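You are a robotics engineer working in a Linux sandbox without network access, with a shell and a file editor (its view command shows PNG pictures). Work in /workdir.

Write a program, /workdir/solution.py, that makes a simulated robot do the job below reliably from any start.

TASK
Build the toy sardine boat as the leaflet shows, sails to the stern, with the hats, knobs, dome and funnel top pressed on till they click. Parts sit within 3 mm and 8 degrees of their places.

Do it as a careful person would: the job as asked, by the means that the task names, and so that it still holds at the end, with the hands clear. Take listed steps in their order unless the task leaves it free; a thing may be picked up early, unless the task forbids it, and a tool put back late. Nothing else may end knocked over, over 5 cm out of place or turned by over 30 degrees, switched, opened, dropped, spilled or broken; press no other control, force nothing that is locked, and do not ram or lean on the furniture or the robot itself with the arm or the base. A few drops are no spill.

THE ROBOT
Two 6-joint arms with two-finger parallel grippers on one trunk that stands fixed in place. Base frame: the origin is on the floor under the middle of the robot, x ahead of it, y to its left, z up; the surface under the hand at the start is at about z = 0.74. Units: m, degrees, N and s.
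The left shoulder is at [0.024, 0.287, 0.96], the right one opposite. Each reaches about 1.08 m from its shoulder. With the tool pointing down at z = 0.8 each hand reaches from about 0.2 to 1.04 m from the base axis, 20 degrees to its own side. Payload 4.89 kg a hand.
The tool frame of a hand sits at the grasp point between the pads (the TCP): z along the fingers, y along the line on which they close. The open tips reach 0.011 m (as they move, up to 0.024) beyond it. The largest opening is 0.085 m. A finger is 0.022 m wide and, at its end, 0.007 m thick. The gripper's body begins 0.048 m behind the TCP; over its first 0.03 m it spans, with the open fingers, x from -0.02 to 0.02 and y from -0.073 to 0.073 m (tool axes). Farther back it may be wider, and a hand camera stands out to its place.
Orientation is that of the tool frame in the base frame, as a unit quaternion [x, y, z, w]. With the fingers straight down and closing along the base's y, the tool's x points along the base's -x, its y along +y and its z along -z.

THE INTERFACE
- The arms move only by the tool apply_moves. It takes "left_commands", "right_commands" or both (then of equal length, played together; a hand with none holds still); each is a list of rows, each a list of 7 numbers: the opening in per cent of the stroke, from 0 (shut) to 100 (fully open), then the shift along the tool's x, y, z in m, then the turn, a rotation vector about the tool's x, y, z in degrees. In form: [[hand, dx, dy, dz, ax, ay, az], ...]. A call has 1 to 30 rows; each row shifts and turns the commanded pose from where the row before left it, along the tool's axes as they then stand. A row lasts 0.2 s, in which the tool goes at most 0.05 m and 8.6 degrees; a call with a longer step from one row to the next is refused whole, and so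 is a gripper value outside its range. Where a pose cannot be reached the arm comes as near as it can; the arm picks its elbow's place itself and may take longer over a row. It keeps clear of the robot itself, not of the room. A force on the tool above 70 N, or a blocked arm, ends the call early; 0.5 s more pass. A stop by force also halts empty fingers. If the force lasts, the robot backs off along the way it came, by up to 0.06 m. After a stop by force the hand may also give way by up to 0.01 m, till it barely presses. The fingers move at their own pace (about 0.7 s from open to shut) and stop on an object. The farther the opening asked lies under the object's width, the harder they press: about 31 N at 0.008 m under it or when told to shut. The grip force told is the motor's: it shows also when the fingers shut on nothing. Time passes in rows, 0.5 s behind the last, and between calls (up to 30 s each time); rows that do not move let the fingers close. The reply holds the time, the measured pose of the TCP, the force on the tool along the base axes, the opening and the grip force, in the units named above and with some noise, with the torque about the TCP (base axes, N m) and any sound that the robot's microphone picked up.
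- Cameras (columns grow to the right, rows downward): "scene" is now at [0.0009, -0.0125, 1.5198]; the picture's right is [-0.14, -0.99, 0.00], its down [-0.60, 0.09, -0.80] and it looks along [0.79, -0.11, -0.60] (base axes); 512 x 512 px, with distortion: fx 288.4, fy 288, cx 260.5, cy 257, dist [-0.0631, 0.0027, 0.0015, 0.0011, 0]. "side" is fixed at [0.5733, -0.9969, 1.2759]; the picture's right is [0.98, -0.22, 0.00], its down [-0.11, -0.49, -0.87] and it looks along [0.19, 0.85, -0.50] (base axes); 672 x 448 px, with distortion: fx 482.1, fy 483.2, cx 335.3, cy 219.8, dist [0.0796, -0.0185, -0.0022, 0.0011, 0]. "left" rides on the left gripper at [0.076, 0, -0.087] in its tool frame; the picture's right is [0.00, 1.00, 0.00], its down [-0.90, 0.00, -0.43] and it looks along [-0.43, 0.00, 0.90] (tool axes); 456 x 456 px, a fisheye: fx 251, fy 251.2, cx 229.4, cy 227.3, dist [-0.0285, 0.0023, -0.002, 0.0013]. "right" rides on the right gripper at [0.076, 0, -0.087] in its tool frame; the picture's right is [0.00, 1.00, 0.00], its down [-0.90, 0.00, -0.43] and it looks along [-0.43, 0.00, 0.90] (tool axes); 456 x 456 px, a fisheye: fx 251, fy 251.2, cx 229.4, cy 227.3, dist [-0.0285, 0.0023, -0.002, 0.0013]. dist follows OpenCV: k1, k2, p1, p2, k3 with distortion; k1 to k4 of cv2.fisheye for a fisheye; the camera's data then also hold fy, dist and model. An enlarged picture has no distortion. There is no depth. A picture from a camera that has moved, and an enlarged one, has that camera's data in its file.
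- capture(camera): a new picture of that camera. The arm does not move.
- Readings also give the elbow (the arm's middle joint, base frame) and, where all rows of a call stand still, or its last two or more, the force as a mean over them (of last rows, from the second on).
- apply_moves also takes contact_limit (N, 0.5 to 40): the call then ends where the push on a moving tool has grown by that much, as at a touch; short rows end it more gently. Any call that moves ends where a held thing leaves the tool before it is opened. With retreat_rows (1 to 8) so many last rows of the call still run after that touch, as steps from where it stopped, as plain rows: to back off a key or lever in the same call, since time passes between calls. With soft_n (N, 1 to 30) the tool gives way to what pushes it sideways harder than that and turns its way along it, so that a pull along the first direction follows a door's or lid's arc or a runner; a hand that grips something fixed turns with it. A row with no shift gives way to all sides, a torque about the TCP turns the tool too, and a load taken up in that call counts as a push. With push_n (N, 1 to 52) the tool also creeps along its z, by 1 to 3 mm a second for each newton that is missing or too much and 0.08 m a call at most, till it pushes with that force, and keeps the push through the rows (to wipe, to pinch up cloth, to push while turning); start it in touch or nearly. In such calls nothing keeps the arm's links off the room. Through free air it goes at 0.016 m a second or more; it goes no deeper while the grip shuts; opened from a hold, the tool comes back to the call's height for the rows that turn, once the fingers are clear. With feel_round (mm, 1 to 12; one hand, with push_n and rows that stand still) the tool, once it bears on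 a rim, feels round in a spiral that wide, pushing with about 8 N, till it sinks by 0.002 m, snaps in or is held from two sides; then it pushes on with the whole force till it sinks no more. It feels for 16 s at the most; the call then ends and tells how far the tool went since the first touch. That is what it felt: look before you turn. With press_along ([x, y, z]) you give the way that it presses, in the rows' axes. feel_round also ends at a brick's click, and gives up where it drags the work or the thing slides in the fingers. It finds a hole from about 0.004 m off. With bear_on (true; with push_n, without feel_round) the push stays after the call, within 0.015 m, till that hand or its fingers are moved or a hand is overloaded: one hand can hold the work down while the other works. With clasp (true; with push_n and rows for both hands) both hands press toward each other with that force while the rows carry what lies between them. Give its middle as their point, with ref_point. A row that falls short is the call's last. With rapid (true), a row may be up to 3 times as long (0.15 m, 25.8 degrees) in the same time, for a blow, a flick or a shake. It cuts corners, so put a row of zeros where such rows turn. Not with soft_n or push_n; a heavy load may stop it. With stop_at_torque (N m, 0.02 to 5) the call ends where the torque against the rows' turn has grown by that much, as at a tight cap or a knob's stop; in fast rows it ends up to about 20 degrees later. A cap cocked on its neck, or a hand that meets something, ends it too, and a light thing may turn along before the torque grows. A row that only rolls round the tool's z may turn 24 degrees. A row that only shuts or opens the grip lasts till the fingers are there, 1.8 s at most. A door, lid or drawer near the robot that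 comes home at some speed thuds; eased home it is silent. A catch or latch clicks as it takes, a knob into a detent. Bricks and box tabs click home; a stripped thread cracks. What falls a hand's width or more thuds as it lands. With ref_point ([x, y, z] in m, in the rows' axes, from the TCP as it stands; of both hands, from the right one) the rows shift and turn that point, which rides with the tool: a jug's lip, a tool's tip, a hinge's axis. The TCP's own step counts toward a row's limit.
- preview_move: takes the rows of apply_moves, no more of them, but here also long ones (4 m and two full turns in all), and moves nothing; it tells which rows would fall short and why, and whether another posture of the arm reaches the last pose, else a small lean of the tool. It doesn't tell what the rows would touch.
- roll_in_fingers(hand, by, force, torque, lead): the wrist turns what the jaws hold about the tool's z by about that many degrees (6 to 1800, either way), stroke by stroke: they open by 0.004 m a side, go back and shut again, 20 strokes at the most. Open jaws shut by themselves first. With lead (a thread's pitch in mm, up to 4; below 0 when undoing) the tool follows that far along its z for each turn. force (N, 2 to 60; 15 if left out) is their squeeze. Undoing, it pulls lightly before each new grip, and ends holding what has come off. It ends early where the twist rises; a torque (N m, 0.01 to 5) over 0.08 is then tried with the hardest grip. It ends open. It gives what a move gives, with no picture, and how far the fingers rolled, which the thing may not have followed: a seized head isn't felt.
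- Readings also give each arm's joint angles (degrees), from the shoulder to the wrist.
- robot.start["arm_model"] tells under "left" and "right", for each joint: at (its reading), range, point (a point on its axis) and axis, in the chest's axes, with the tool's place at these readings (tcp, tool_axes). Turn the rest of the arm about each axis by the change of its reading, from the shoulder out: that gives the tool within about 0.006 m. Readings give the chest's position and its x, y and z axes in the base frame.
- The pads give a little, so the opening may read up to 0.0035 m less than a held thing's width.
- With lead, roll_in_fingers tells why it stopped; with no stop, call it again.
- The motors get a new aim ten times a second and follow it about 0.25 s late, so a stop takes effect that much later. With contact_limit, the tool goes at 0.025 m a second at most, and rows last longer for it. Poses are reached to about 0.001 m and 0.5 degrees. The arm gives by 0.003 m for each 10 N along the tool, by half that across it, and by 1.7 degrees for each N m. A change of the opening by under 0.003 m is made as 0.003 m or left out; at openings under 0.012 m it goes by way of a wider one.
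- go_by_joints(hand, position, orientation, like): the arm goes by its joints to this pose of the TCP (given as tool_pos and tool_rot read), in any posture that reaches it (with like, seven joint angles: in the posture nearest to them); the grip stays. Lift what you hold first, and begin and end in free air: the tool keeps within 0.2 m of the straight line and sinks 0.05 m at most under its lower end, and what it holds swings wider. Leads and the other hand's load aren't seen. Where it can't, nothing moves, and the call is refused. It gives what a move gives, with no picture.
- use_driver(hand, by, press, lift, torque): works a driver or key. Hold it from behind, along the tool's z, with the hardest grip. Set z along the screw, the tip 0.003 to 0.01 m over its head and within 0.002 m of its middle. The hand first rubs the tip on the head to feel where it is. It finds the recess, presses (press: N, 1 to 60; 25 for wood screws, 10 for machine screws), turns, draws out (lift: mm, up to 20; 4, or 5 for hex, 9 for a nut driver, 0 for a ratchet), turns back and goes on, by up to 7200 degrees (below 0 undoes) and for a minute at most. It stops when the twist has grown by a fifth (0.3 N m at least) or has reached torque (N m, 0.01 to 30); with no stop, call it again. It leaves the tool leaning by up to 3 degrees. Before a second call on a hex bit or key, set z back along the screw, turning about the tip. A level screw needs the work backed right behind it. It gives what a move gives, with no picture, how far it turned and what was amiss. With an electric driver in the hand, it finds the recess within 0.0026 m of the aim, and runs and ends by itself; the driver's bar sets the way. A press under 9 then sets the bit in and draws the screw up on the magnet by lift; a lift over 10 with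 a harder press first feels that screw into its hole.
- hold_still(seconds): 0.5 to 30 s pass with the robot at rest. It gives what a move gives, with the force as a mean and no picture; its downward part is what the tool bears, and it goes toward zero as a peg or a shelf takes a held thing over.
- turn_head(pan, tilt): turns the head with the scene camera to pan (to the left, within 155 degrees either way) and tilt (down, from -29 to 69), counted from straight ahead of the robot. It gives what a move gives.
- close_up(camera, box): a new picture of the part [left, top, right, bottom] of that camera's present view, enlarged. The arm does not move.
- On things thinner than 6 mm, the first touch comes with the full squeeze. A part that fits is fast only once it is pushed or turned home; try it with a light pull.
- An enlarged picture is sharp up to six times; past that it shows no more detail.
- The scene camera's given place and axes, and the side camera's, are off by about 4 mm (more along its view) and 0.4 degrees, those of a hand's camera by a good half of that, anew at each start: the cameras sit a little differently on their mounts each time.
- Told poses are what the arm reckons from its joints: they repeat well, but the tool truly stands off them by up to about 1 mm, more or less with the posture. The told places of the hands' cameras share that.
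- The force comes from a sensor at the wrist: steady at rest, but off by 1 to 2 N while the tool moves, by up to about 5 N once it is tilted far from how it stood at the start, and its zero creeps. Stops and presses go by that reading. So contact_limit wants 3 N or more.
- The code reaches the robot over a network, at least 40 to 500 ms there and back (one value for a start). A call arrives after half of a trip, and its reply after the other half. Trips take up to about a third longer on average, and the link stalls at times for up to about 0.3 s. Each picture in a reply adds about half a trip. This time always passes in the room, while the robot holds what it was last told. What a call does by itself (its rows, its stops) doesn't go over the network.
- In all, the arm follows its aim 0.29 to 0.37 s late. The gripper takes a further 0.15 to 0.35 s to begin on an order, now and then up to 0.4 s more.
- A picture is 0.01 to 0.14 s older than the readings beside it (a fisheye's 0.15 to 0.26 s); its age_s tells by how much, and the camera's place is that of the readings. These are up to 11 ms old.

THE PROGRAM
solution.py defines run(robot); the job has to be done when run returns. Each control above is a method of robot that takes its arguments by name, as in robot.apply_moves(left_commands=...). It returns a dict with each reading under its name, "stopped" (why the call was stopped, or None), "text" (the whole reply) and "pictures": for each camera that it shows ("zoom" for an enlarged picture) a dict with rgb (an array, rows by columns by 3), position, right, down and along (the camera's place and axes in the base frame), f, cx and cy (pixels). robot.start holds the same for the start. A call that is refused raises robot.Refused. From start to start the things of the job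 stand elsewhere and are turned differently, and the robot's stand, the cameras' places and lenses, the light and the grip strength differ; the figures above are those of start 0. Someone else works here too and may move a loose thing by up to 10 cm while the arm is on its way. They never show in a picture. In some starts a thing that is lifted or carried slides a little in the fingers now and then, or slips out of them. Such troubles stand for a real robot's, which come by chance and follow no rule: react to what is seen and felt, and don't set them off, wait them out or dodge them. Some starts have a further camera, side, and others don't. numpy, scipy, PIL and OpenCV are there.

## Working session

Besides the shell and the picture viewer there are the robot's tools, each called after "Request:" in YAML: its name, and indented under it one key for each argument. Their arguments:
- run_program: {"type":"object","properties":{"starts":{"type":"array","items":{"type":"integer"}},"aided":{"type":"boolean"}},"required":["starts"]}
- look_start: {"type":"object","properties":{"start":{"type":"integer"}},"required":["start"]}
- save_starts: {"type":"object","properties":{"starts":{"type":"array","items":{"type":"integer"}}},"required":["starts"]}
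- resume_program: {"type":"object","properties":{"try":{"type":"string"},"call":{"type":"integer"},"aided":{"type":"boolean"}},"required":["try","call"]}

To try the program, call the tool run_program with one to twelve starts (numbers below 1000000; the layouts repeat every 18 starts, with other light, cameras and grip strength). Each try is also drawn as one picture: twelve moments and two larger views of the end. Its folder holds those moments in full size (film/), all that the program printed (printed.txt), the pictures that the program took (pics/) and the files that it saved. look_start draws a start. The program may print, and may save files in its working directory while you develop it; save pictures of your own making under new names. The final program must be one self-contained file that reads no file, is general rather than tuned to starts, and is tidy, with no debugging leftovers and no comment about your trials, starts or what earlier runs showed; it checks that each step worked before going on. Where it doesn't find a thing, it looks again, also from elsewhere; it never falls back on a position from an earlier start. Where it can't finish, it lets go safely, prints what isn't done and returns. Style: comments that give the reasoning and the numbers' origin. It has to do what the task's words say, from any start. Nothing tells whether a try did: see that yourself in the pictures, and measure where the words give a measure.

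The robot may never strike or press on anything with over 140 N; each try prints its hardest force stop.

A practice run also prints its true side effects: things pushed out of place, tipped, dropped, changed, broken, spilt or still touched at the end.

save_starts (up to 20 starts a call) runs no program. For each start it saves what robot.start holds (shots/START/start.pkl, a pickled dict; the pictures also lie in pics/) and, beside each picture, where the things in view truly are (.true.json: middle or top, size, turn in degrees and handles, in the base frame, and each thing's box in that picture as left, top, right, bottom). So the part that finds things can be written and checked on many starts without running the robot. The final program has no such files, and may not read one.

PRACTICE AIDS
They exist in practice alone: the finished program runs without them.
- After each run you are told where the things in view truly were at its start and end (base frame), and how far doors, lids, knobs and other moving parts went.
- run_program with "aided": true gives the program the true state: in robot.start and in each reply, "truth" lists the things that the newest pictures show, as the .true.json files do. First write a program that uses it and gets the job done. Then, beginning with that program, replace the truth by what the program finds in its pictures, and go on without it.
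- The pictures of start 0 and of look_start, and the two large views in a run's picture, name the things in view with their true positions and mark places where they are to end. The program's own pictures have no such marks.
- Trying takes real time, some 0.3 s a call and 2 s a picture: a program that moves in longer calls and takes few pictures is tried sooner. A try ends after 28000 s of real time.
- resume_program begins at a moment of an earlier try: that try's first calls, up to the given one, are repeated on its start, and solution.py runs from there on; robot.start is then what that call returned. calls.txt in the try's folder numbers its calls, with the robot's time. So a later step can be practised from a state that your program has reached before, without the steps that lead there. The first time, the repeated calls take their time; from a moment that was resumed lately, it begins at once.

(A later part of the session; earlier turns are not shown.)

```bash
cd /workdir && cat src/i_job.py src/z_debug.py; cat dev.py ov.py feas2.py mk.sh
```

```text
# ---------------------------------------------------------------------------
# Handling a part
# ---------------------------------------------------------------------------

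BARE_TABLE = Thing('table', Shape(), None)
BARE_TABLE.T = np.eye(4)
CUBE = np.array(list(itertools.product((-1, 1), (-1, 1), (0, 1))))


def upright(T):
    return level(*T[:3, 3], yaw_of(T))


class Hands(Bench):
    def visibility(self, arm, thing, T):
        """The share of a thing that other things would leave in view of the camera from a tool pose."""
        counts = [len(edges_seen(arm.view(things, T), thing, thing.T)[0]) for things in (self.things(), [])]
        return counts[0] / max(counts[1], 30)

    def pictures_of(self, arm, thing):
        """A close-up of a thing, after one of its top if it is tall."""
        P = apply(thing.T, thing.shape.corners())
        views = [P[P[:, 2] > P[:, 2].max() - 0.03], P] if np.ptp(P[:, 2]) > 0.1 else [P]
        return [arm.look((P[:, None] + CUBE[::2] * 8 * MM).reshape(-1, 3), self.things()) for P in views]

    def sight(self, arm, part):
        """Measure a loose part from close by."""
        pictures = self.pictures_of(arm, part)
        if part.holder:
            T, support = locate(pictures, part, (4, 4, 0.7, 2, 2, 4), 8 * MM)
        else:
            T, support = locate(pictures, part, (5, 5, 0.7, 0.05, 0.05, 5), 8 * MM, (-4, 0, 4) if part.period else (0,))
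        if support < SEEN:
            raise Setback(f'the {part.name} is not where it was')
        part.T = T

    def pick(self, part, transfer):
        arm, grip = self.arms[transfer.side], transfer.grip
        part.T = transfer.pick @ transfer.hold
        arm.jaws = min(STROKE, grip.width + PLAY)
        hovers = [raised(transfer.pick, headroom(part, grip) + 0.02 * k) for k in range(6)]
        hovers = [T for T in hovers if joints(arm.side, T, 3) is not None]
        self.travel(arm, max(hovers, key=lambda T: min(0.8, self.visibility(arm, part, T))))
        self.sight(arm, part)
        tool = part.T @ inverse(transfer.hold)
        above = raised(tool, headroom(part, grip) - 8 * MM)
        arm.go(straight(arm.aimed, above, 0.02))
        if arm.follow(straight(above, tool, 4 * MM) + [tool], contact_limit=4) and arm.T[2, 3] > tool[2, 3] + 2 * MM:
            arm.go(straight(arm.aimed, above, 0.01))
            raise Setback(f'the fingers met something beside the {part.name}')
        arm.resync()
        arm.set_jaws(0)
        arm.part, arm.grip, arm.hold = part, grip, inverse(arm.T) @ part.T
        arm.hold[1, 3] -= apply(arm.hold, (0, 0, grip.low * MM))[1]  # the jaws centre it
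        if not -4 < arm.opening - grip.width < 3:
            self.release(arm)
            raise Setback(f'the jaws did not close on the {part.name}')
        lifted = raised(upright(part.T) @ inverse(arm.hold), 1 * MM)
        clear = raised(lifted, 0.03 if part.holder else 0.01)
        arm.go(straight(arm.aimed, lifted, 2 * MM) + straight(lifted, clear, 6 * MM))

    def release(self, arm):
        part, arm.part = arm.part, None
        arm.set_jaws(arm.grip.width + RELEASE)
        arm.resync()
        arm.go(straight(arm.aimed, raised(arm.aimed, headroom(part, arm.grip) - 5 * MM), 0.01))

    def check_hold(self, arm, pictures):
        """Measure how the part sits in the fingers."""
        part, axes = arm.part, arm.T[:3, :3]
        part.T = arm.T @ arm.hold
        centre = apply(part.T, (0, 0, (arm.grip.low + 3) * MM))
        spread = (1.5, 0.3, 1.5, 1, 2, 3) if part.holder else (1.5, 0.3, 1, 0.4, 1, 0.5)
        T, support = refine(pictures, part, part.T, spread, axes, centre, (4 if part.holder else 1.5) * MM)
        if support < 0.7:
            # It may have slid between the pads, or swung about the line on which they close.
            swung = [nudged(part.T, np.r_[0, 0, 0, np.radians(a) * axes[:, 1]], centre) for a in range(-30, 31, 3)]
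            for begin in search(pictures[-1 if part.holder else 0], part, swung, 0.01, 1 * MM, axes.T[::2]):
                slid, better = refine(pictures, part, begin, (3, 0.3, 3, 0.6, 4, 1), axes, centre, 2 * MM)
                if better > support + 0.08:
                    T, support = slid, better
        if support < SEEN:
            raise Setback(f'the {part.name} is not seen in the fingers')
        part.T, arm.hold = T, inverse(arm.T) @ T

    def line_up(self, arm, place):
        """Look at the part in the hand and at where it goes, in the same pictures, so that their errors cancel."""
        part, host, things = arm.part, place.host, self.things()
        mouth = apply(host.T @ place.seat, CUBE * (0.015, 0.015, -min(0.02, place.depth)) + place.depth * UP)
        P = apply(part.T, part.shape.corners())
        pictures = [arm.look(np.vstack([mouth, P[P[:, 2] < part.T[2, 3] + 0.06]]), things)]
        if part.holder:
            pictures.append(arm.look(P, things))
        elif host is self.hull:
            pictures.append(arm.look(apply(host.T, np.r_[place.seat[:2, 3], 0] + CUBE * (0.1, 0.06, 0.02)), things))
        elif host in self.sails:
            pictures.append(arm.look(apply(host.T, host.shape.corners()), things))
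        self.check_hold(arm, pictures)
        for picture in pictures:
            picture.screens = arm.screens(things)
        if host is self.hull:
            self.sight_hull(pictures, (2, 2, 0.7, 0.25, 0.25, 0.6), 10 * MM)
        elif host is not BARE_TABLE:
            lean = 1.5 if host in self.sails else 0.7
            T, support = locate(pictures, host, (1.5, 1.5, 0.6, lean, lean, 3), 5 * MM)
            if support < SEEN:
                raise Setback(f'the {host.name} is not where it was')
            host.T = T

    def bring(self, arm, place):
        """Carry the part over its place; give its seat there, turned as suits the arm best."""
        part, grip, relief = arm.part, arm.grip, Relief(self.things(arm.part))
        goal, lift = raised(place.host.T @ place.seat, grip.drop * MM), place.depth + HOVER - grip.drop * MM
        for _, tool in stances(relief, arm.side, part, goal, inverse(arm.hold), grip.width + RELEASE, lift):
            if route(relief, arm.side, arm.aimed, raised(tool, lift), arm.opening, part, arm.hold):
                self.travel(arm, raised(tool, lift))
                return place.seat @ level(0, 0, 0, yaw_of(inverse(goal) @ tool @ arm.hold))
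        raise Setback(f'the {part.name}, as it is held, cannot be brought to its place')

    def put(self, arm, place):
        part, grip = arm.part, arm.grip
        seat = self.bring(arm, place)

        def tool(height):
            return place.host.T @ raised(seat, height) @ inverse(arm.hold)

        def height():
            return (inverse(place.host.T @ seat) @ arm.T @ arm.hold)[2, 3]

        end, snaps = (grip.drop - 1) * MM, part.clicks and place is part.place
        for attempt in range(4):
            self.line_up(arm, place)
            arm.settle(tool(place.depth + 3 * MM))
            zero, arm.clicked = arm.force, False
            # Slowly through the mouth, where it may catch, and faster from there on.
            heights = np.r_[np.arange(place.depth + 2 * MM, max(end, place.depth - 4 * MM), -1.25 * MM),
                            np.arange(place.depth - 4 * MM, end, -3 * MM), end, end]
            drift = (arm.aimed - tool(place.depth + 3 * MM))[:3, 3] * (1, 1, 0)
            arm.follow([shifted(tool(h), drift) for h in heights], contact_limit=5)
            if snaps and height() < place.depth - 2 * MM:
                arm.press(zero, (9, 13, 17, 21, 25), height() + 1 * MM)
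                break
            if height() < end + 2.5 * MM:
                break
            arm.go(straight(arm.aimed, tool(place.depth + HOVER), 5 * MM))
        else:
            raise Setback(f'the {part.name} does not go on')
        part.T = place.host.T @ seat
        self.release(arm)
        part.placed = place is part.place
        if part.holder and not part.placed:
            part.holder = place.host
        if snaps and not arm.clicked:
            self.press_on_top(arm, part)
        T, support = locate(self.pictures_of(arm, part), part, (0.7, 0.7, 2, 1.5, 1.5, 3), 4 * MM)
        if support > SEEN:
            part.T = T

    def press_on_top(self, arm, part):
        """A cap that slides in the fingers before it clicks is pressed home with the shut fingertips."""
        top = part.shape.corners()[:, 2].max() / MM
        relief = Relief(self.things(part))
        ways = cheapest_first([(abs(pitch) / 10, grip_pose(0, pitch, 0, top, touch=True)) for pitch in PITCHES],
                              lambda G: itertools.islice(stances(relief, arm.side, part, part.T, G, 12, 0.012), 1))
        for _, tool in itertools.islice(ways, 1):
            arm.jaws = 0
            self.travel(arm, raised(tool, 0.012))
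            arm.settle(raised(tool, 6 * MM))
            zero = arm.force
            arm.follow(straight(arm.aimed, raised(arm.aimed, -9 * MM), 1.5 * MM), contact_limit=4)
            arm.press(zero, (12, 20, 27, 34, 41, 48, 52, 52), 8 * MM)
            arm.jaws = arm.grip.width + RELEASE
            arm.go(straight(arm.aimed, raised(tool, 0.012), 5 * MM))
        if not arm.clicked:
            raise Setback(f'the {part.name} has not clicked')


# ---------------------------------------------------------------------------
# Building the boat
# ---------------------------------------------------------------------------

AWKWARD = 6.5  # above this cost, a transfer is worth splitting into two easy ones


class Job(Hands):
    def stopovers(self, part, things):
        """Places where a part could wait to be gripped anew, the handiest first."""
        if part.holder:
            taken = [sail.holder for sail in self.sails if sail is not part and not sail.placed]
            return [Place(sail.holder, level(0, 0, PLATE, yaw), 20 * MM) for sail in self.sails for yaw in (0, 180)
                    if sail.holder not in taken and sail.holder.T is not None]
        goal = self.hull.T @ part.place.seat if part.place.host is self.hull else self.hull.T
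        spots = np.stack(np.meshgrid(np.arange(0.5, 0.85, 0.02), np.arange(-0.7, 0.7, 0.02)), axis=-1).reshape(-1, 2)
        spots = spots[depth_in(self.top, spots) > 0.035]
        feet = np.vstack([apply(thing.T, thing.shape.edges[::4, :3])[:, :2] for thing in things])
        free = np.array([norm(feet - spot).min() for spot in spots]) - norm(part.shape.corners()[:, :2]).max()
        # Room for the fingers counts most; then nearness to both shoulders and to the part's place.
        cost = -np.minimum(free, 0.05) * 10 + spots[:, 0] + 0.5 * np.abs(spots[:, 1] - goal[1, 3] / 2)
        chosen = []
        for spot in spots[free > 0.02][np.argsort(cost[free > 0.02])]:
            if len(chosen) < 5 and all(norm(spot - other) > 0.08 for other in chosen):
                chosen.append(spot)
        return [Place(BARE_TABLE, level(x, y, TABLE, yaw), 0) for x, y in chosen for yaw in range(0, part.period or 1, 30)]

    def relay(self, part, now, then, limit=np.inf):
        """The stopover and the transfer to it, among the things `now`, that lets the part go on among those `then`."""
        best = None
        for stop in self.stopovers(part, now):
            onward = direct(part, stop.host.T @ stop.seat, part.place, then)
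            first = onward and onward[0] < limit and direct(part, part.T, stop, now)
            if first and max(first[0], onward[0]) < limit:
                best, limit = (stop, first[1]), max(first[0], onward[0]) - 0.5
                if limit < 3:
                    break
        return best

    def next_move(self, part):
        """The place to which the part goes next, and how."""
        things = self.things(part)
        cost, transfer = direct(part, part.T, part.place, things) or (np.inf, None)
        split = cost > AWKWARD and self.relay(part, things, things, cost - 1)
        if not split and transfer is None:
            raise Setback(f'no grip takes the {part.name} to its place')
        return split or (part.place, transfer)

    def fit(self, part):
        twins = [other for other in self.loose() if other.shape is part.shape and other.paint == part.paint]
        if len(twins) > 1:
            costs = [(direct(part, twin.T, part.place, self.things(twin)) or (np.inf,))[0] for twin in twins]
            twin = twins[np.argmin(costs)]
            part.T, twin.T = twin.T, part.T
        for _ in range(3):
            place, transfer = self.next_move(part)
            self.pick(part, transfer)
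            self.put(self.arms[transfer.side], place)
            if part.placed:
                return

    def build(self):
        self.calibrate()
        self.survey()
        for part in self.parts:
            self.fit(part)
        self.park(*self.arms.values())


def run(robot):
    Job(robot).build()


# ======== development only ========
import pickle, time, traceback
from PIL import Image
np.set_printoptions(precision=1, suppress=True, linewidth=200)
D6 = np.array([1e3, 1e3, 1e3, 57.296, 57.296, 57.296])
DBG = dict(calls=0, n=0, log=[], depth=0, last=None)
def say(*a):
    DBG['log'].append(' '.join(str(x) for x in a))
def flush():
    open('log.txt', 'w').write('\n'.join(DBG['log']) + '\n')
def draw(pictures, thing, T, tag):
    ims = []
    for pic in pictures:
        im = pic.rgb.copy()
        for p in edges_seen(pic, thing, T)[1]:
            cv2.circle(im, tuple(np.round(p * 16).astype(int)), 10, (255, 0, 255), -1, cv2.LINE_AA, 4)
        ims.append(im)
    h = max(i.shape[0] for i in ims)
    DBG['n'] += 1
    Image.fromarray(np.hstack([np.pad(i, ((0, h - len(i)), (0, 0), (0, 0))) for i in ims])).save(f"f{DBG['n']:03d}.jpg", quality=88)
    pickle.dump(dict(pics=[dict(rgb=cv2.imencode('.png', p.rgb)[1], f=p.f, centre=p.centre, T=p.T, told=p.told, screens=[(t.name, S) for t, S in p.screens]) for p in pictures], name=thing.name, T=T, prior=thing.T), open(f"f{DBG['n']:03d}.pkl", 'wb'))
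    return f"f{DBG['n']:03d}"
def wrap_fit(name):
    inner = globals()[name]
    def outer(pictures, thing, *a, **k):
        DBG['depth'] += 1
        try: T, s = inner(pictures, thing, *a, **k)
        finally: DBG['depth'] -= 1
        if not DBG['depth']:
            say(f'   {name} {thing.name} s={s:.2f} d=', gap(thing.T, T) * D6, draw(pictures, thing, T, name))
        return T, s
    globals()[name] = outer
def quiet(owner, name):
    inner = getattr(owner, name) if owner else globals()[name]
    def outer(*a, **k):
        DBG['depth'] += 1
        try: return inner(*a, **k)
        finally: DBG['depth'] -= 1
    setattr(owner, name, outer) if owner else globals().__setitem__(name, outer)
wrap_fit('refine'); wrap_fit('locate')
quiet(Scan, 'candidates'); quiet(Bench, 'find_leaflet'); quiet(Bench, 'find_sails'); quiet(None, 'mount_error')
def after(owner, name, f, before=None):
    inner = getattr(owner, name)
    def outer(self, *a, **k):
        if before: before(self, *a, **k)
        r = inner(self, *a, **k)
        if f: f(self, r, *a, **k)
        return r
    setattr(owner, name, outer)
after(Arm, 'calibrate', lambda s, r: say('calib', s.side, round(r, 2), gap(np.eye(4), s.correction) * D6))
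def _found(s, r, picture, scores):
    im = picture.rgb.copy()
    for t in s.things():
        for p in edges_seen(picture, t, t.T)[1]:
            cv2.circle(im, tuple(np.round(p * 16).astype(int)), 8, (255, 0, 255), -1, cv2.LINE_AA, 4)
    DBG['n'] += 1
    Image.fromarray(im).save(f"f{DBG['n']:03d}.jpg")
    say('found', f"f{DBG['n']:03d}", *[f"{p.name}:{scores.get(p, 0):.2f}" for p in s.loose() if scores.get(p, 0) < 0.65])
after(Bench, 'find_parts', _found)
after(Bench, 'survey', lambda s, r: say('survey', *[f'{t.name}={t.T[0,3]*1e3:.0f},{t.T[1,3]*1e3:.0f},{yaw_of(t.T):.0f}' for t in s.things()]))
def _pick(s, part, t):
    say(f' pick {part.name} {t.side} {tuple(t.grip)} pitch {-np.degrees(np.arcsin(t.pick[2,0])):.0f} at', part.T[:3, 3] * 1e3, 'call', DBG['calls'])
after(Hands, 'pick', None, _pick)
def _state(s, part):
    flush()
    keep = s.robot
    s.robot = None
    state = dict(T={t.name: t.T for t in s.things()}, placed=[p.name for p in s.aboard()], head=s.head_correction, top=s.top,
                 arms={k: (a.bias, a.correction, a.aimed, a.jaws) for k, a in s.arms.items()})
    s.robot = keep
    pickle.dump(state, open(f"state{DBG['calls']}.pkl", 'wb'))
    say(f"== {part.name} call {DBG['calls']} t={time.time() - DBG['t0']:.0f}")
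after(Job, 'fit', None, _state)
def _follow(s, r, path, **k):
    if k or r or DBG.get('press') or not s.jaws and len(path) == 2:
        say(f'     {s.side[0]} n={len(path)} {list(k.values()) or ""} {(r or "")[:60]} z={s.T[2,3]*1e3:.1f} short', (s.T[:3, 3] - path[-1][:3, 3]) * 1e3, 'F', s.force, f'open {s.opening:.1f}', *DBG['extra'])
after(Arm, 'follow', _follow)
after(Arm, 'press', lambda s, r, *a: DBG.update(press=0), lambda s, *a: DBG.update(press=1))
after(Hands, 'put', None, lambda s, arm, place: say(' put on', place.host.name, 'call', DBG['calls']))
class Spy:
    def __init__(s, robot): s._r = robot
    def __getattr__(s, n):
        v = getattr(s._r, n)
        if not callable(v) or n == 'Refused': return v
        def call(**k):
            DBG['calls'] += 1
            r = v(**k)
            DBG['extra'] = [l[:100] for l in r['text'].split('\n') if l.split(':')[0] not in r and 'joints allow' not in l and l.strip() and 'stopped in row' not in l]
            DBG['extra'] += [f'{k}={r[k]}' for k in r if 'sound' in k or 'hear' in k]
            if DBG['extra'] and n == 'apply_moves' and 'contact_limit' not in k and not DBG.get('press'): say('     !', DBG['extra'])
            return r
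        return call
_run = run
def run(robot):
    DBG['t0'] = time.time()
    try: _run(Spy(robot))
    except Exception as e:
        say(traceback.format_exc()); print('EXC', repr(e))
    say('end', DBG['calls'], round(time.time() - DBG['t0']))
    flush()
import glob as _g
for _f in sorted(_g.glob('/workdir/src/[a-y]_*.py')): exec(compile(open(_f).read(),_f,'exec'))
from PIL import Image
import pickle, json, time, sys
np.set_printoptions(precision=2,suppress=True,linewidth=170)
def sheet(ims,cols,out='/workdir/v/a.png'):
    h=max(i.shape[0] for i in ims); w=max(i.shape[1] for i in ims)
    W=np.zeros((h*((len(ims)+cols-1)//cols),w*cols,3),np.uint8)
    for k,i in enumerate(ims): W[k//cols*h:k//cols*h+i.shape[0],k%cols*w:k%cols*w+i.shape[1]]=i
    Image.fromarray(W).save(out)
NAMES={'boat cabin':'cabin','boat wheelhouse':'wheelhouse','wheelhouse roof':'roof','boat funnel':'funnel','red boat lamp':'red lamp','green boat lamp':'green lamp','boat lifebuoy':'lifebuoy','toy skipper':'skipper','toy deckhand':'deckhand'}
def truth(s):
    th={}
    for f in _g.glob(f'/workdir/shots/{s%18}/pics/*.true.json'):
        for t in json.load(open(f))['things']: th[(t['name'],tuple(t['centre']))]=t
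    hull=Thing('hull',HULL,'wood',360); parts=kit(hull); by={p.name:p for p in parts}; blocks=['aft sardine block','fore sardine block']
    for t in th.values():
        n=NAMES.get(t['name'],t['name']); T=level(*t['centre'][:2],TABLE,t['yaw'])
        if n=='boat hull': hull.T=shifted(T,(0,0,.042)); continue
        if n=='sardine block': n=blocks.pop(0)
        p=by[n]
        if p.holder: p.holder.T=T@pose((0.0243 if 'miz' in n else .0502,0,0)); T=shifted(p.holder.T,(0,0,PLATE))
        p.T=T
    return hull,parts
def overlay(pic,items,k=1):
    im=cv2.resize(pic.rgb,None,fx=k,fy=k,interpolation=cv2.INTER_CUBIC)
    for j,(thing,T) in enumerate(items):
        P,uv,n=edges_seen(pic,thing,T)
        for p in uv: cv2.circle(im,tuple(np.round(((p+0.5)*k-0.5)*16).astype(int)),12,((255,0,255),(0,255,255),(0,255,0))[j%3],-1,cv2.LINE_AA,4)
    return im
D6=np.array([1e3,1e3,1e3,57.296,57.296,57.296])
def load_state(path):
    S=pickle.load(open(path,'rb')); b=Job.__new__(Job); b.arms={}; b.hull,b.leaflet=Thing('hull',HULL,'wood',360),Thing('leaflet',LEAFLET,None); b.parts=kit(b.hull); b.sails=[p for p in b.parts if p.holder]
    for t in [b.hull,b.leaflet,*b.parts,*(s.holder for s in b.sails)]: t.T=S['T'].get(t.name) if 'T' in S else S.get(t.name)
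    for p in b.parts: p.placed=p.name in S.get('placed',())
    b.top=S['top']; b.by={p.name:p for p in b.parts}; return b
def load_fit(run,n):
    D=pickle.load(open(_g.glob(f'/workdir/runs/{run}*')[0]+f'/f{n:03d}.pkl','rb')); pics=[]
    for d in D['pics']:
        p=Picture.__new__(Picture); p.rgb=cv2.imdecode(d['rgb'],1); p.size=np.array(p.rgb.shape[1::-1]); p.f,p.centre,p.T,p.told=d['f'],d['centre'],d['T'],d['told']; p.lens=p.k=p.lab=None; p.directions={}; p.screens=[]; p.named=d['screens']; pics.append(p)
    return pics,D
import sys,glob,numpy as np
from PIL import Image,ImageDraw
d=glob.glob(f'/workdir/runs/{sys.argv[1]}*')[0]; ims=[]
for a in sys.argv[2:]:
    n,*k=a.split(':'); im=Image.open(f'{d}/f{int(n):03d}.jpg'); 
    parts=[im.crop((456*j,0,456*j+456,456)) for j in range(im.width//456) if not k or str(j) in k] if im.height==456 else [im.resize((456,int(456*im.height/im.width)))]
    for p in parts: ImageDraw.Draw(p).text((4,4),n,fill=(255,255,0)); ims.append(p)
c=min(4,len(ims)); W=Image.new('RGB',(456*c,456*((len(ims)+c-1)//c)))
for i,p in enumerate(ims): W.paste(p,(i%c*456,i//c*456))
W.save('/workdir/v/a.png')
exec(open('dev.py').read())
import os
t=time.time()
for s in map(int,sys.argv[1:]):
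    if os.path.exists(f'v/lay{s}.pkl'): b=load_state(f'v/lay{s}.pkl')
    else:
        hull,parts=truth(s); D={t.name:t.T for t in [hull,*parts,*(p.holder for p in parts if p.holder)]}; D['top']=square((.9,hull.T[1,3]),(.27,.6)); pickle.dump(D,open(f'/tmp/s{s}.pkl','wb')); b=load_state(f'/tmp/s{s}.pkl')
    out=[]
    def pick(part,x): out.append(f'{part.name[:5]}:{x.side[0]}{-np.degrees(np.arcsin(x.pick[2,0])):.0f}'+('d' if x.grip.drop else '')); b.cur=part
    def put(arm,place): p=b.cur; p.T=place.host.T@place.seat; p.placed=place is p.place; out.append('' if p.placed else f'>{p.T[:2,3]}')
    class A: part=None
    b.pick,b.put,b.arms=pick,put,{'left':A,'right':A}
    for p in b.parts:
        try:
            if p.T is None: p.T=p.place.host.T@p.place.seat; p.placed=True; continue
            b.fit(p)
        except Setback: out.append(p.name.upper()); p.T=p.place.host.T@p.place.seat; p.placed=True
    print(s,*[o for i,o in enumerate(out) if o and (o[0]=='>' or o.isupper() or 'aft' in o or 'fore' in o or (i+1<len(out) and out[i+1][:1]=='>') or o[-2:] in('45','55'))],round(time.time()-t),flush=True)
#!/bin/bash
# mk.sh [final]
cd /workdir
if [ "$1" = final ]; then cat src/[a-y]_*.py > solution.py; else cat src/[a-z]_*.py > solution.py; fi
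python3 -c "import ast;ast.parse(open('solution.py').read())" && wc -l solution.py
```

```bash
cd /workdir && cat runs/017_start13/log.txt | cut -c1-200 | sed -n 1,260p; ls runs/017_start13 | head -30
```

```text
calib left 1.0 [-1.1  1.1 -0.6 -0.  -0.1 -0.1]
calib right 1.0 [-0.9  1.3  3.8  0.1  0.2 -0.2]
   refine boat s=0.17 d= [ 0.2 -0.6 -1.6  0.1  0.2 -0.2] f001
   locate boat s=0.86 d= [-11.3  -5.1   0.   -0.   -0.   -0.7] f002
found f003
survey hull=874,77,-88 leaflet=1066,135,7 cabin=723,441,3 wheelhouse=897,479,93 roof=796,600,128 funnel=776,118,-1 radar dome=837,315,-1 funnel top=953,355,2 aft sardine block=760,-183,106 fore sardin
== cabin call 17 t=58
 pick cabin left (0.0, 0, 54, 8, 0, 0) pitch -15 at [723.4 441.2 740. ] call 17
   locate cabin s=0.99 d= [ 1.2  0.4 -0.3  0.  -0.  -0.3] f004
     l n=7 [4]  z=770.1 short [-0.2  0.2 -0.1] F [-0.4 -0.5  0. ] open 64.4
     l n=2   z=770.3 short [-0.2  0.2  0.1] F [ 0.2 -0.9 -0.1] open 54.1
 put on hull call 23
   refine cabin s=0.94 d= [-0.2 -0.1 -0.3 -0.   0.  -0.1] f005
   refine boat s=0.92 d= [-0.2  0.2 -0.3  0.2  0.  -0. ] f006
     l n=36 [5]  z=812.7 short [0.2 0.3 0.8] F [1.  0.5 2.5] open 54.1
   locate cabin s=0.98 d= [-0.   0.1 -0.3 -0.  -0.1  0. ] f007
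== wheelhouse call 32 t=110
 pick wheelhouse left (0.0, 0, 48, 6, 0, 0) pitch -0 at [897.3 479.  740. ] call 32
   locate wheelhouse s=0.96 d= [ 0.6 -0.8 -0.8  0.  -0.  -0.2] f008
     l n=7 [4]  z=767.2 short [-0.3  0.1  0.5] F [0.1 0.2 0.3] open 60.1
     l n=2   z=767.3 short [-0.3  0.1  0.6] F [ 0.2 -0.1  0.2] open 47.9
 put on hull call 38
   refine wheelhouse s=0.95 d= [-0.1  0.2  0.1  0.   0.  -0.3] f009
   refine boat s=0.93 d= [ 0.4 -0.4  0.5 -0.   0.  -0. ] f010
     l n=28 [5]  z=834.0 short [-0.2 -0.5  0.7] F [ 0.3 -0.1 -0.2] open 47.9
   locate wheelhouse s=0.95 d= [ 0.2 -0.1 -1.1 -0.3 -0.1  0.1] f011
== roof call 47 t=142
 pick roof left (0.0, 0, 56, 1.5, 0, 0) pitch -0 at [796.1 599.8 740. ] call 47
   locate roof s=0.98 d= [ 1.4 -0.2 -1.1 -0.  -0.  -0.2] f012
     l n=5 [4]  z=760.4 short [-0.5 -0.3  0.1] F [ 0.3  0.  -0.2] open 66.7
     l n=2   z=760.5 short [-0.5 -0.3  0.2] F [ 0.  -0.2 -0.1] open 56.1
 put on hull call 53
   refine roof s=0.83 d= [-0.1 -0.8 -0.2  0.   0.   0.1] f013
   refine boat s=0.93 d= [-0.1  0.5 -0.2  0.1 -0.  -0. ] f014
     l n=21 [5]  z=849.5 short [ 0.5 -0.3  0.3] F [-0.1 -0.7  0. ] open 56.1
   locate roof s=0.97 d= [ 0.7  0.1 -1.3 -0.4  0.1  0. ] f015
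== funnel call 61 t=173
 pick funnel left (0, 0, 24, 10, 0, 0) pitch 0 at [776.1 117.7 740. ] call 61
   locate funnel s=0.81 d= [ 0.8  0.3 -0.4  0.  -0.   2. ] f016
     l n=7 [4]  z=773.9 short [0.4 0.2 0.2] F [ 0.6 -0.3  0.1] open 34.7
     l n=2   z=774.1 short [0.5 0.2 0.4] F [ 0.4 -0.3  0.4] open 24.1
 put on hull call 67
   refine funnel s=0.74 d= [ 0.5 -0.2 -0.9 -0.2 -0.4  0. ] f017
   refine boat s=0.85 d= [-0.3 -0.1 -0.1 -0.2  0.2 -0. ] f018
     l n=18 [5]  z=871.2 short [ 0.3 -0.2  0.9] F [-0.2 -0.3  0.3] open 24.1
   locate funnel s=0.97 d= [ 0.4 -0.4 -0.6 -0.1 -0.7 -0.3] f019
== radar dome call 75 t=200
 pick radar dome left (0, 0, 20, 3, 0, 0) pitch -0 at [837.4 314.7 740. ] call 75
   locate radar dome s=1.00 d= [-0.2  0.1  0.6  0.  -0.  -0.8] f020
     l n=8 [4]  z=768.0 short [ 0.3 -0.5  0.1] F [ 0.  -0.2  0.2] open 29.7
     l n=2   z=768.1 short [ 0.3 -0.5  0.2] F [ 0.2 -0.1  0.2] open 20.1
 put on hull call 81
   refine radar dome s=0.95 d= [ 0.  -0.1 -0.4  0.3  0.2 -0. ] f021
   refine boat s=0.83 d= [ 0.1 -0.3  0.2  0.1 -0.   0.1] f022
     l n=10 [5] stopped in row 10 (left hand): the force on the tool changed z=865.9 short [ 0.5 -0.3  2.8] F [-0.1 -0.5  0.6] open 20.1
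     l n=3   z=865.8 short [ 0.3 -0.1  3.6] F [-0.8 -0.2  7.1] open 20.1
     l n=3   z=865.7 short [ 0.3 -0.1  6.1] F [ 0.6 -0.1 10.1] open 20.1
     l n=3   z=865.6 short [ 0.4 -0.1  9.1] F [ 0.5  0.4 15.1] open 20.1
     l n=3   z=864.4 short [ 0.1 -0.1 10.5] F [-1.   1.1 19.1] open 20.1 heard=snap
     l n=5   z=864.4 short [0.1 0.  0. ] F [ 0.1 -0.5  3.2] open 20.1
   locate radar dome s=1.00 d= [ 0.1  0.1  1.  -0.4 -0.7 -0.1] f023
== funnel top call 95 t=249
 pick funnel top left (0, 0, 25, 2, 0, 0) pitch -0 at [952.7 354.8 740. ] call 95
   locate funnel top s=0.96 d= [ 0.6 -0.3 -0.3  0.   0.   0.4] f024
     l n=6 [4]  z=765.3 short [-0.2  0.4 -0.5] F [0.2 0.  0.4] open 36.0
     l n=2   z=765.5 short [-0.2  0.4 -0.3] F [0.3 0.  0.5] open 24.4
 put on hull call 101
   refine funnel top s=0.73 d= [ 1.4 -0.4 -1.7 -0.2 -0.8 -0. ] f025
   refine boat s=0.86 d= [-0.1 -0.4  0.   0.  -0.   0. ] f026
     l n=9 [5]  z=889.4 short [1.  0.1 0.7] F [ 3.2 -0.2  1.6] open 24.4
     l n=3   z=888.8 short [0.4 0.  3.4] F [-0.1 -0.2  5.8] open 24.4
     l n=3   z=888.7 short [ 0.7 -0.   6.6] F [ 1.6 -0.1 11.4] open 24.4
     l n=4   z=888.9 short [-0.2 -0.1  0.2] F [ 0.  -0.2  0.9] open 24.4
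     l n=7 [4] stopped in row 7 (left hand): the force on the tool changed  z=898.9 short [-0.2 -0.1  4.2] F [ 0.3 -0.2  0.8] open 0.0
     l n=4   z=898.5 short [ 0.2 -0.2  4.8] F [-0.8 -0.3  8.6] open 0.0
     l n=4   z=897.2 short [0.6 0.  8.7] F [-2.9  1.2 15.5] open 0.0 heard=snap
     l n=5   z=897.4 short [0.  0.  0.2] F [-0.1 -0.1  2.9] open 0.0
   locate funnel top s=1.00 d= [ 0.2  0.6 -0.3 -0.1 -0.5  0.4] f027
== aft sardine block call 121 t=309
 pick aft sardine block left (0.0, 0, 50, 9, 0, 0) pitch 0 at [ 721.7 -113.5  740. ] call 121
   locate aft sardine block s=0.77 d= [-0.7 -0.5 -0.5  0.  -0.   0.2] f028
     l n=6 [4]  z=769.0 short [-0.  -0.1 -0.7] F [-0.1  0.   0.4] open 60.7
     l n=2   z=769.1 short [-0.  -0.1 -0.4] F [0.  0.1 0.2] open 50.2
 put on hull call 127
   refine aft sardine block s=0.70 d= [-0.2 -0.3 -0.1  0.5 -0.  -0.1] f029
   refine boat s=0.87 d= [-0.   0.4 -0.3  0.2 -0.2  0.2] f030
     l n=9 [5]  z=811.2 short [0.2 0.1 0.7] F [-0.3  3.   1.1] open 50.2
   locate aft sardine block s=0.78 d= [ 0.3  2.1  0.3 -2.5 -0.4  0.1] f031
== fore sardine block call 137 t=339
 pick fore sardine block left (0.0, 0, 50, 9, 0, 0) pitch -15 at [ 759.7 -183.3  740. ] call 137
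   locate fore sardine block s=0.76 d= [-1.4  0.8 -0.4 -0.  -0.   0.4] f032
     l n=6 [4]  z=771.3 short [ 0.  -0.7 -0.6] F [-0.5  0.8  0.3] open 60.7
     l n=2   z=771.5 short [ 0.  -0.4 -0.3] F [-0.6  0.9  0.3] open 50.2
 put on hull call 144
   refine fore sardine block s=0.70 d= [ 0.2 -0.3  1.1 -0.1 -0.  -0.1] f033
   refine boat s=0.70 d= [ 0.2  0.4 -0.4 -0.4 -0.  -0. ] f034
     l n=9 [5]  z=813.4 short [-0.1 -0.2  2. ] F [-0.4  0.3  3.1] open 50.2
   locate fore sardine block s=0.87 d= [-0.4  0.6  0.4  1.8  0.4  0.2] f035
== lifebuoy call 152 t=367
 pick lifebuoy right (0, 0, 34, 1.5, 0, 0) pitch 0 at [652.6 225.2 740. ] call 152
   locate lifebuoy s=0.82 d= [ 0.7 -0.   0.6 -0.   0.  -0.3] f036
     r n=5 [4]  z=765.5 short [-0.2  0.5  0. ] F [0.3 0.  0.5] open 45.2
     r n=2   z=765.6 short [-0.3  0.5  0.1] F [0.5 0.3 0.6] open 33.7
 put on hull call 161
   refine lifebuoy s=0.78 d= [-0.  -0.2 -0.2 -0.1  0.1  0. ] f037
   refine boat s=0.94 d= [ 0.6 -1.2  0.5  0.1 -0.   0.1] f038
     r n=11 [5]  z=807.9 short [-0.2  0.2  1.5] F [0.4 0.1 3. ] open 33.7
   locate lifebuoy s=0.84 d= [-0.3 -0.   0.2 -0.1  0.2  0.5] f039
== green lamp call 169 t=401
 pick green lamp right (0, 0, 16, 4, 0, 0) pitch 0 at [711.5  42.4 740. ] call 169
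   locate green lamp s=1.00 d= [ 0.9 -0.3  0.1  0.  -0.  -0.3] f040
     r n=7 [4]  z=768.8 short [0.2 0.4 0.3] F [0.  0.1 0.2] open 26.4
     r n=2   z=768.8 short [0.2 0.5 0.3] F [-0.5 -0.2  0.3] open 15.5
 put on hull call 175
   refine green lamp s=0.85 d= [ 0.3  0.2 -0.1  0.1 -0.3  0. ] f041
   refine boat s=0.75 d= [ 0.  -0.1 -0.2 -0.1  0.  -0.1] f042
     r n=11 [5]  z=810.9 short [-0.2  0.3  1. ] F [ 0.2 -0.3  1.7] open 15.5
   locate green lamp s=0.99 d= [-0.2  0.2  0.3  0.3 -0.8  0.4] f043
== red lamp call 185 t=431
 pick red lamp right (0, 0, 16, 4, 0, 0) pitch 15 at [719.2 117.5 740. ] call 185
   locate red lamp s=1.00 d= [ 1.4 -0.3  0.1 -0.  -0.  -0.5] f044
     r n=7 [4]  z=771.0 short [ 1.2 -0.2  0.4] F [ 0.   0.  -0.7] open 26.7
     r n=2   z=771.0 short [ 0.4 -0.1  0.4] F [-0.1 -0.4 -0.5] open 15.8
 put on hull call 191
   refine red lamp s=0.99 d= [ 0.7  0.2 -0.   0.1 -0.6  0. ] f045
   refine boat s=0.78 d= [-0.1 -0.1  0.5 -0.1  0.1  0. ] f046
     r n=11 [5]  z=812.9 short [0.4 0.4 0.5] F [ 0.1 -0.4  0.8] open 15.8
   locate red lamp s=0.98 d= [-0.6 -0.1 -0.5  0.   0.2 -0. ] f047
== skipper call 199 t=464
 pick skipper left (0, 0, 22, 10, 0, 0) pitch 0 at [758.  187.7 740. ] call 199
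   locate skipper s=0.80 d= [ 0.4  0.4  0.2 -0.  -0.  -1.7] f048
     l n=13 [4]  z=774.3 short [ 0.6 -0.9 -0.1] F [0.1 0.1 0.3] open 32.7
     l n=2   z=774.3 short [ 0.5 -0.5 -0.1] F [ 0.1 -0.2  0.6] open 22.1
 put on hull call 207
   refine skipper s=0.83 d= [ 0.2 -1.  -0.6 -0.4 -0.2 -0. ] f049
   refine boat s=0.81 d= [-0.5  1.1 -0.2  0.1 -0.1  0. ] f050
     l n=9 [5]  z=816.7 short [ 0.3 -0.2  1.2] F [-0.4  0.3  2.1] open 22.1
   locate skipper s=0.86 d= [-0.   0.3  0.2  0.3  0.1  0.6] f051
== deckhand call 215 t=497
 pick deckhand right (0, 0, 22, 10, 0, 0) pitch -0 at [ 959.9 -372.1  740. ] call 215
   locate deckhand s=0.83 d= [-0.5 -1.3  0.1  0.  -0.   1.2] f052
     r n=13 [4]  z=774.6 short [-0.4  0.1  0.2] F [-0.2 -0.1  0.4] open 32.3
     r n=2   z=774.6 short [-0.4  0.   0.2] F [-0.2 -0.4 -0.8] open 21.1
 put on table call 222
   refine deckhand s=0.87 d= [ 0.5  0.3 -0.2  0.3 -0.6 -0. ] f053
     r n=5 [5]  z=774.5 short [0.4 0.4 0.8] F [-0.1  0.3  1.1] open 21.1
   locate deckhand s=0.88 d= [ 0.6  0.  -0.1  0.3 -0.6  0.3] f054
 pick deckhand left (0, 0, 22, 10, 0, 0) pitch 0 at [680.6 100.  739.9] call 231
   locate deckhand s=0.86 d= [-0.7  0.9  0.1 -0.   0.   0.9] f055
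     l n=13 [4]  z=774.7 short [0.9 0.1 0.5] F [0.  0.3 0.4] open 32.3
     l n=2   z=774.7 short [0.5 0.1 0.5] F [-0.2  0.5  0.1] open 22.1
 put on hull call 239
   refine deckhand s=0.84 d= [ 0.2  0.1 -0.1 -0.3  0.   0. ] f056
   refine boat s=0.84 d= [-0.1 -0.   0.2  0.  -0.  -0.1] f057
     l n=9 [5]  z=816.6 short [0.3 0.4 0.8] F [-0.4 -0.2  1.2] open 22.1
   locate deckhand s=0.85 d= [-0.  -0.5  0.5  0.3 -0.1  0.3] f058
== white hat call 247 t=565
 pick white hat left (0, 0, 17.6, 2.5, 0, 0) pitch 0 at [717.7 -33.5 740. ] call 247
   locate white hat s=0.73 d= [-0.2  0.2  0.1  0.  -0.  -1.1] f059
     l n=5 [4]  z=767.9 short [-0.3 -0.3  0.9] F [0.1 0.  0.2] open 27.7
     l n=2   z=767.9 short [-0.3 -0.3  0.5] F [-0.3  0.1  0.5] open 17.5
 put on skipper call 253
   refine white hat s=0.68 d= [-0.2  0.  -0.1 -0.  -0.1 -0. ] f060
   refine white hat s=0.68 d= [-0.1  0.   0.5 -4.3 -8.3 -0. ] f061
   refine white hat s=0.67 d= [-0.3  0.1 -0.   0.2  0.2  0. ] f062
   refine white hat s=0.68 d= [-0.3  0.1 -0.1  0.1 -0.   0. ] f063
   locate skipper s=0.92 d= [-0.6  0.   0.5 -0.   0.3  0.6] f064
     l n=9 [5]  z=853.6 short [ 0.3 -0.2  2.1] F [ 0.1 -0.4  4. ] open 17.5
     l n=3   z=852.5 short [ 0.6 -0.3  3.5] F [-0.5  0.1  6.3] open 17.5 heard=snap
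     l n=3   z=852.8 short [ 0.  -0.1  0.3] F [0. 0. 1.] open 17.5
   locate white hat s=0.71 d= [-0.  -0.6  0.5  0.1  0.1  0.2] f065
== red hat call 264 t=605
 pick red hat left (0, 0, 17.6, 2.5, 0, 0) pitch 15 at [ 722.8 -276.8  740. ] call 264
   locate red hat s=0.76 d= [-0.3 -0.3 -0.3 -0.   0.   0.2] f066
     l n=5 [4]  z=768.5 short [ 0.7  0.1 -0.2] F [-0.6  0.6 -0.2] open 28.4
     l n=2   z=768.6 short [ 0.5  0.1 -0.1] F [-0.7  0.2 -0.2] open 17.2
 put on deckhand call 270
   refine red hat s=0.79 d= [ 0.4  0.2 -0.2 -0.1  0.2 -0. ] f067
   locate deckhand s=0.91 d= [-0.1  0.1 -0.3  0.  -0.1  0.1] f068
     l n=9 [5]  z=854.0 short [0.3 0.  1.7] F [-0.1  0.7  3.3] open 17.2
     l n=3   z=853.7 short [ 0.5 -0.4  3.8] F [0.1 0.7 5.9] open 17.2
     l n=3   z=852.8 short [ 0.8 -0.5  6. ] F [-1.   1.3 10.2] open 17.2 heard=snap
     l n=4   z=853.2 short [-0.1  0.1  0.4] F [0.1 0.8 1.4] open 17.2
   locate red hat s=0.78 d= [ 1.   0.2  0.1 -0.3  0.4 -0.7] f069
== mizzen sail call 282 t=655
 pick mizzen sail left (0, 180, 10, 105, 0, 0) pitch -1 at [838.2 394.  752.2] call 282
   locate mizzen sail s=0.87 d= [-0.4 -0.1  0.5 -0.2  0.3 -0.4] f070
     l n=11 [4]  z=882.3 short [0.2 0.2 0.1] F [ 0.1 -0.2  0.1] open 20.1
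     l n=2   z=882.2 short [0.2 0.3 0. ] F [-0.2 -0.3  0.1] open 9.9
 put on hull call 289
   refine mizzen sail s=0.82 d= [ 0.4  0.2  0.   0.1 -0.2 -0.7] f071
   refine boat s=0.95 d= [-0.1  0.1  0.   0.1  0.1 -0. ] f072
     l n=13 [5]  z=912.0 short [0.1 0.3 1.3] F [-0.2 -0.3  2.1] open 9.9
   locate mizzen sail s=0.89 d= [-0.1 -0.3 -0.1 -0.9 -0.1  0.7] f073
== main sail call 298 t=685
 pick main sail right (0, 180, 10, 155, 0, 0) pitch 24 at [ 890.4 -274.6  752. ] call 298
   locate main sail s=0.94 d= [ 0.3 -1.7  0.   0.   0.6 -0.2] f074
     r n=11 [4]  z=933.9 short [-0.4  0.4 -0.1] F [-0.4 -0.6 -0.2] open 20.1
     r n=2   z=934.0 short [-0.4  0.5 -0. ] F [-0.1 -0.3  0. ] open 9.9
 put on hull call 306
   refine main sail s=0.93 d= [ 0.1 -0.2  1.3  1.   0.   0.4] f075
   refine boat s=0.84 d= [ 0.6 -0.7  0.1  0.1 -0.1 -0. ] f076
     r n=13 [5]  z=964.2 short [ 0.3 -0.3  2.3] F [-0.1 -1.1  2.9] open 9.9
   locate main sail s=0.93 d= [ 0.  -0.5  0.8 -1.   0.2 -0.4] f077
== blue knob call 316 t=723
 pick blue knob left (0, 0, 15, 1.5, 0, 0) pitch -0 at [945.8 401.9 740. ] call 316
   locate blue knob s=1.00 d= [ 0.5 -0.5  0.   0.  -0.  -2.2] f078
     l n=6 [4]  z=766.1 short [0.3 0.3 0.1] F [-0.1  0.1  0.1] open 26.1
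     l n=2   z=766.1 short [0.3 0.3 0.1] F [-0.2  0.3  0. ] open 14.9
 put on mizzen sail call 323
   refine blue knob s=0.99 d= [-0.  -0.   0.6  0.  -0.3  0. ] f079
   locate mizzen sail s=0.78 d= [-0.9  0.7 -0.   0.   0.2  0. ] f080
     l n=9 [5]  z=939.1 short [0.3 0.5 2.3] F [ 0.1 -0.3  3.6] open 14.9
     l n=3   z=939.0 short [0.5 0.4 4.5] F [-0.2 -0.4  7.5] open 14.9
     l n=3   z=939.0 short [0.6 0.2 6.9] F [-0.4 -0.5 12.5] open 14.9
     l n=2   z=938.6 short [0.9 0.3 8.4] F [-0.3 -0.3 14.3] open 14.9
     l n=3   z=938.4 short [ 0.6  0.2 11.1] F [ 0.1  0.1 19. ] open 14.9
     l n=3   z=937.0 short [ 1.8 -0.1 12.4] F [-0.1  0.1 21.1] open 14.9 heard=snap
     l n=6   z=937.5 short [-0.1  0.5  0.5] F [0.2 0.1 0.6] open 14.9
   locate blue knob s=0.98 d= [ 0.5 -0.  -0.7  0.1 -0.3 -0.4] f081
== gold knob call 338 t=785
 pick gold knob right (0, 0, 15, 1.5, 0, 0) pitch 15 at [ 661.8 -277.4  740. ] call 338
   locate gold knob s=0.91 d= [ 0.7 -0.5 -0.6 -0.   0.  -0.6] f082
     r n=6 [4]  z=767.2 short [-0.2 -0.5 -0.2] F [-0.4 -0.8  0.2] open 25.7
     r n=2   z=767.3 short [-0.2 -0.5 -0.1] F [-0.5 -0.1  0.5] open 14.9
 put on main sail call 345
   refine gold knob s=0.95 d= [ 0.2  0.2 -0.1 -0.3  0.3 -0. ] f083
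   locate main sail s=0.79 d= [ 0.3 -0.1 -0.8 -0.5 -0.1  0.3] f084
     r n=9 [5]  z=990.5 short [0.4 0.2 1.4] F [ 0.  -0.8  2.3] open 14.9
     r n=3   z=990.5 short [ 1.1 -0.1  4.2] F [ 0.3 -1.3  6.4] open 14.9
     r n=3   z=990.3 short [ 0.9 -0.2  6.7] F [-0.1 -1.4 10.9] open 14.9
     r n=3   z=990.2 short [ 0.6 -0.1  9.1] F [ 0.3 -1.6 13.8] open 14.9
     r n=3   z=988.8 short [ 0.4  0.  10.7] F [-0.7 -0.9 17.4] open 14.9 heard=snap
     r n=5   z=989.1 short [ 0.1 -0.2  0.3] F [-0.4 -0.9  2.6] open 14.9
   locate gold knob s=0.99 d= [ 1.   0.2  1.   0.5 -0.6 -0.2] f085
end 360 850
calls.txt
f001.jpg
f001.pkl
f002.jpg
f002.pkl
f003.jpg
f004.jpg
f004.pkl
f005.jpg
f005.pkl
f006.jpg
f006.pkl
f007.jpg
f007.pkl
f008.jpg
f008.pkl
f009.jpg
f009.pkl
f010.jpg
f010.pkl
f011.jpg
f011.pkl
f012.jpg
f012.pkl
f013.jpg
f013.pkl
f014.jpg
f014.pkl
f015.jpg
f015.pkl
```

View /workdir/runs/017_start13/film.png

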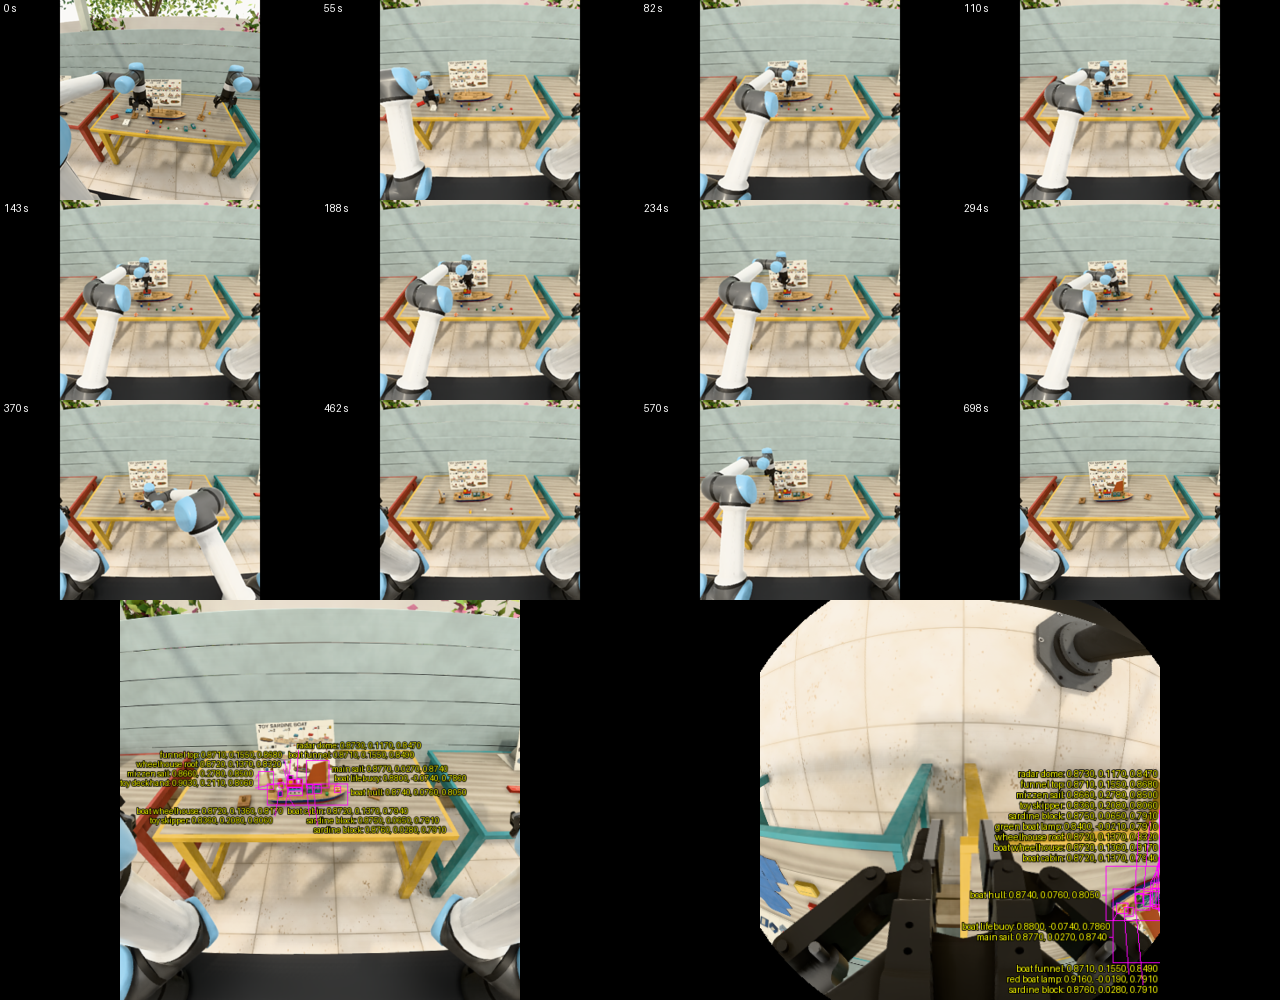

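```bash
cd /workdir && sed -n '/== aft/,$p' runs/017_start6/log.txt | cut -c1-220; ls runs/017_start6 | grep state; ls v | head -80
```

```text
== aft sardine block call 136 t=363
 pick aft sardine block right (0.0, 0, 50, 9, 0, 0) pitch -35 at [ 802.1 -191.9  740. ] call 136
   locate aft sardine block s=0.96 d= [ 1.  -1.3  0.3 -0.  -0.   0. ] f028
     r n=6 [4]  z=772.8 short [ 0.3 -0.3 -0.1] F [1.7 1.2 0.4] open 60.1
     r n=2   z=773.1 short [ 0.4 -0.2  0.2] F [1.7 1.  0.3] open 50.0
 put on hull call 143
   refine aft sardine block s=0.98 d= [-0.1  0.6  0.1  0.6  0.  -0.1] f029
   refine boat s=0.62 d= [ 1.2 -0.3 -0.6  0.5 -0.5 -0.4] f030
   locate boat s=0.70 d= [ 3.2 -1.9 -0.3  0.3  0.6  0.6] f031
     r n=9 [5] stopped in row 7 (right hand): the force on the tool changed z=822.8 short [ 0.3 -0.3  8.8] F [-1.9 -0.8  1.1] open 50.0
   refine aft sardine block s=0.96 d= [ 0.   0.1  0.1  0.3 -0.  -0. ] f032
   refine boat s=0.95 d= [-0.7 -0.  -0.2  0.  -0.3 -0.6] f033
     r n=9 [5] stopped in row 6 (right hand): the force on the tool changed z=822.5 short [ 0.2 -0.5  8.7] F [-2.4 -1.   1.5] open 50.0
   refine aft sardine block s=0.98 d= [ 0.   0.1  0.   0.4 -0.   0. ] f034
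   refine boat s=0.96 d= [-0.1  0.2  0.5 -0.  -0.1  0. ] f035
     r n=9 [5] stopped in row 7 (right hand): the force on the tool changed z=822.9 short [0.3 0.1 8.6] F [-2.  -0.4  1.7] open 50.0
   refine aft sardine block s=0.98 d= [ 0.   0.1  0.2  0.3  0.  -0. ] f036
   refine boat s=0.96 d= [-0.  -0.  -0.2  0.1 -0.1  0. ] f037
     r n=9 [5] stopped in row 8 (right hand): the force on the tool changed z=820.8 short [-0.  -0.2  6.8] F [-2.4 -0.3  0.5] open 50.0
Traceback (most recent call last):
  File "solution.py", line 1663, in run
    try: _run(Spy(robot))
         ~~~~^^^^^^^^^^^^
  File "solution.py", line 1565, in run
    Job(robot).build()
    ~~~~~~~~~~~~~~~~^^
  File "solution.py", line 1560, in build
    self.fit(part)
    ~~~~~~~~^^^^^^
  File "solution.py", line 1613, in outer
    r = inner(self, *a, **k)
  File "solution.py", line 1552, in fit
    self.put(self.arms[transfer.side], place)
    ~~~~~~~~^^^^^^^^^^^^^^^^^^^^^^^^^^^^^^^^^
  File "solution.py", line 1613, in outer
    r = inner(self, *a, **k)
  File "solution.py", line 1464, in put
    raise Setback(f'the {part.name} does not go on')
<run_path>.Setback: the aft sardine block does not go on

end 166 430
state107.pkl
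state136.pkl
state17.pkl
state33.pkl
state48.pkl
state62.pkl
state79.pkl
a.png
b.png
c.png
d.png
lay0.pkl
lay1.pkl
lay2.pkl
lay3.pkl
lay4.pkl
lay5.pkl
lay6.pkl
lay7.pkl
lay8.pkl
s23.png
s24.png
s25.png
s26.png
s3.png
s4.png
s5.png
s6.png
s7.png
s8.png
s9.png
scenes0.png
scenes1.png
```

```bash
cd /workdir && python3 ov.py 017_start6 28 29:0 31 33 37
```

```text
(no output)
```

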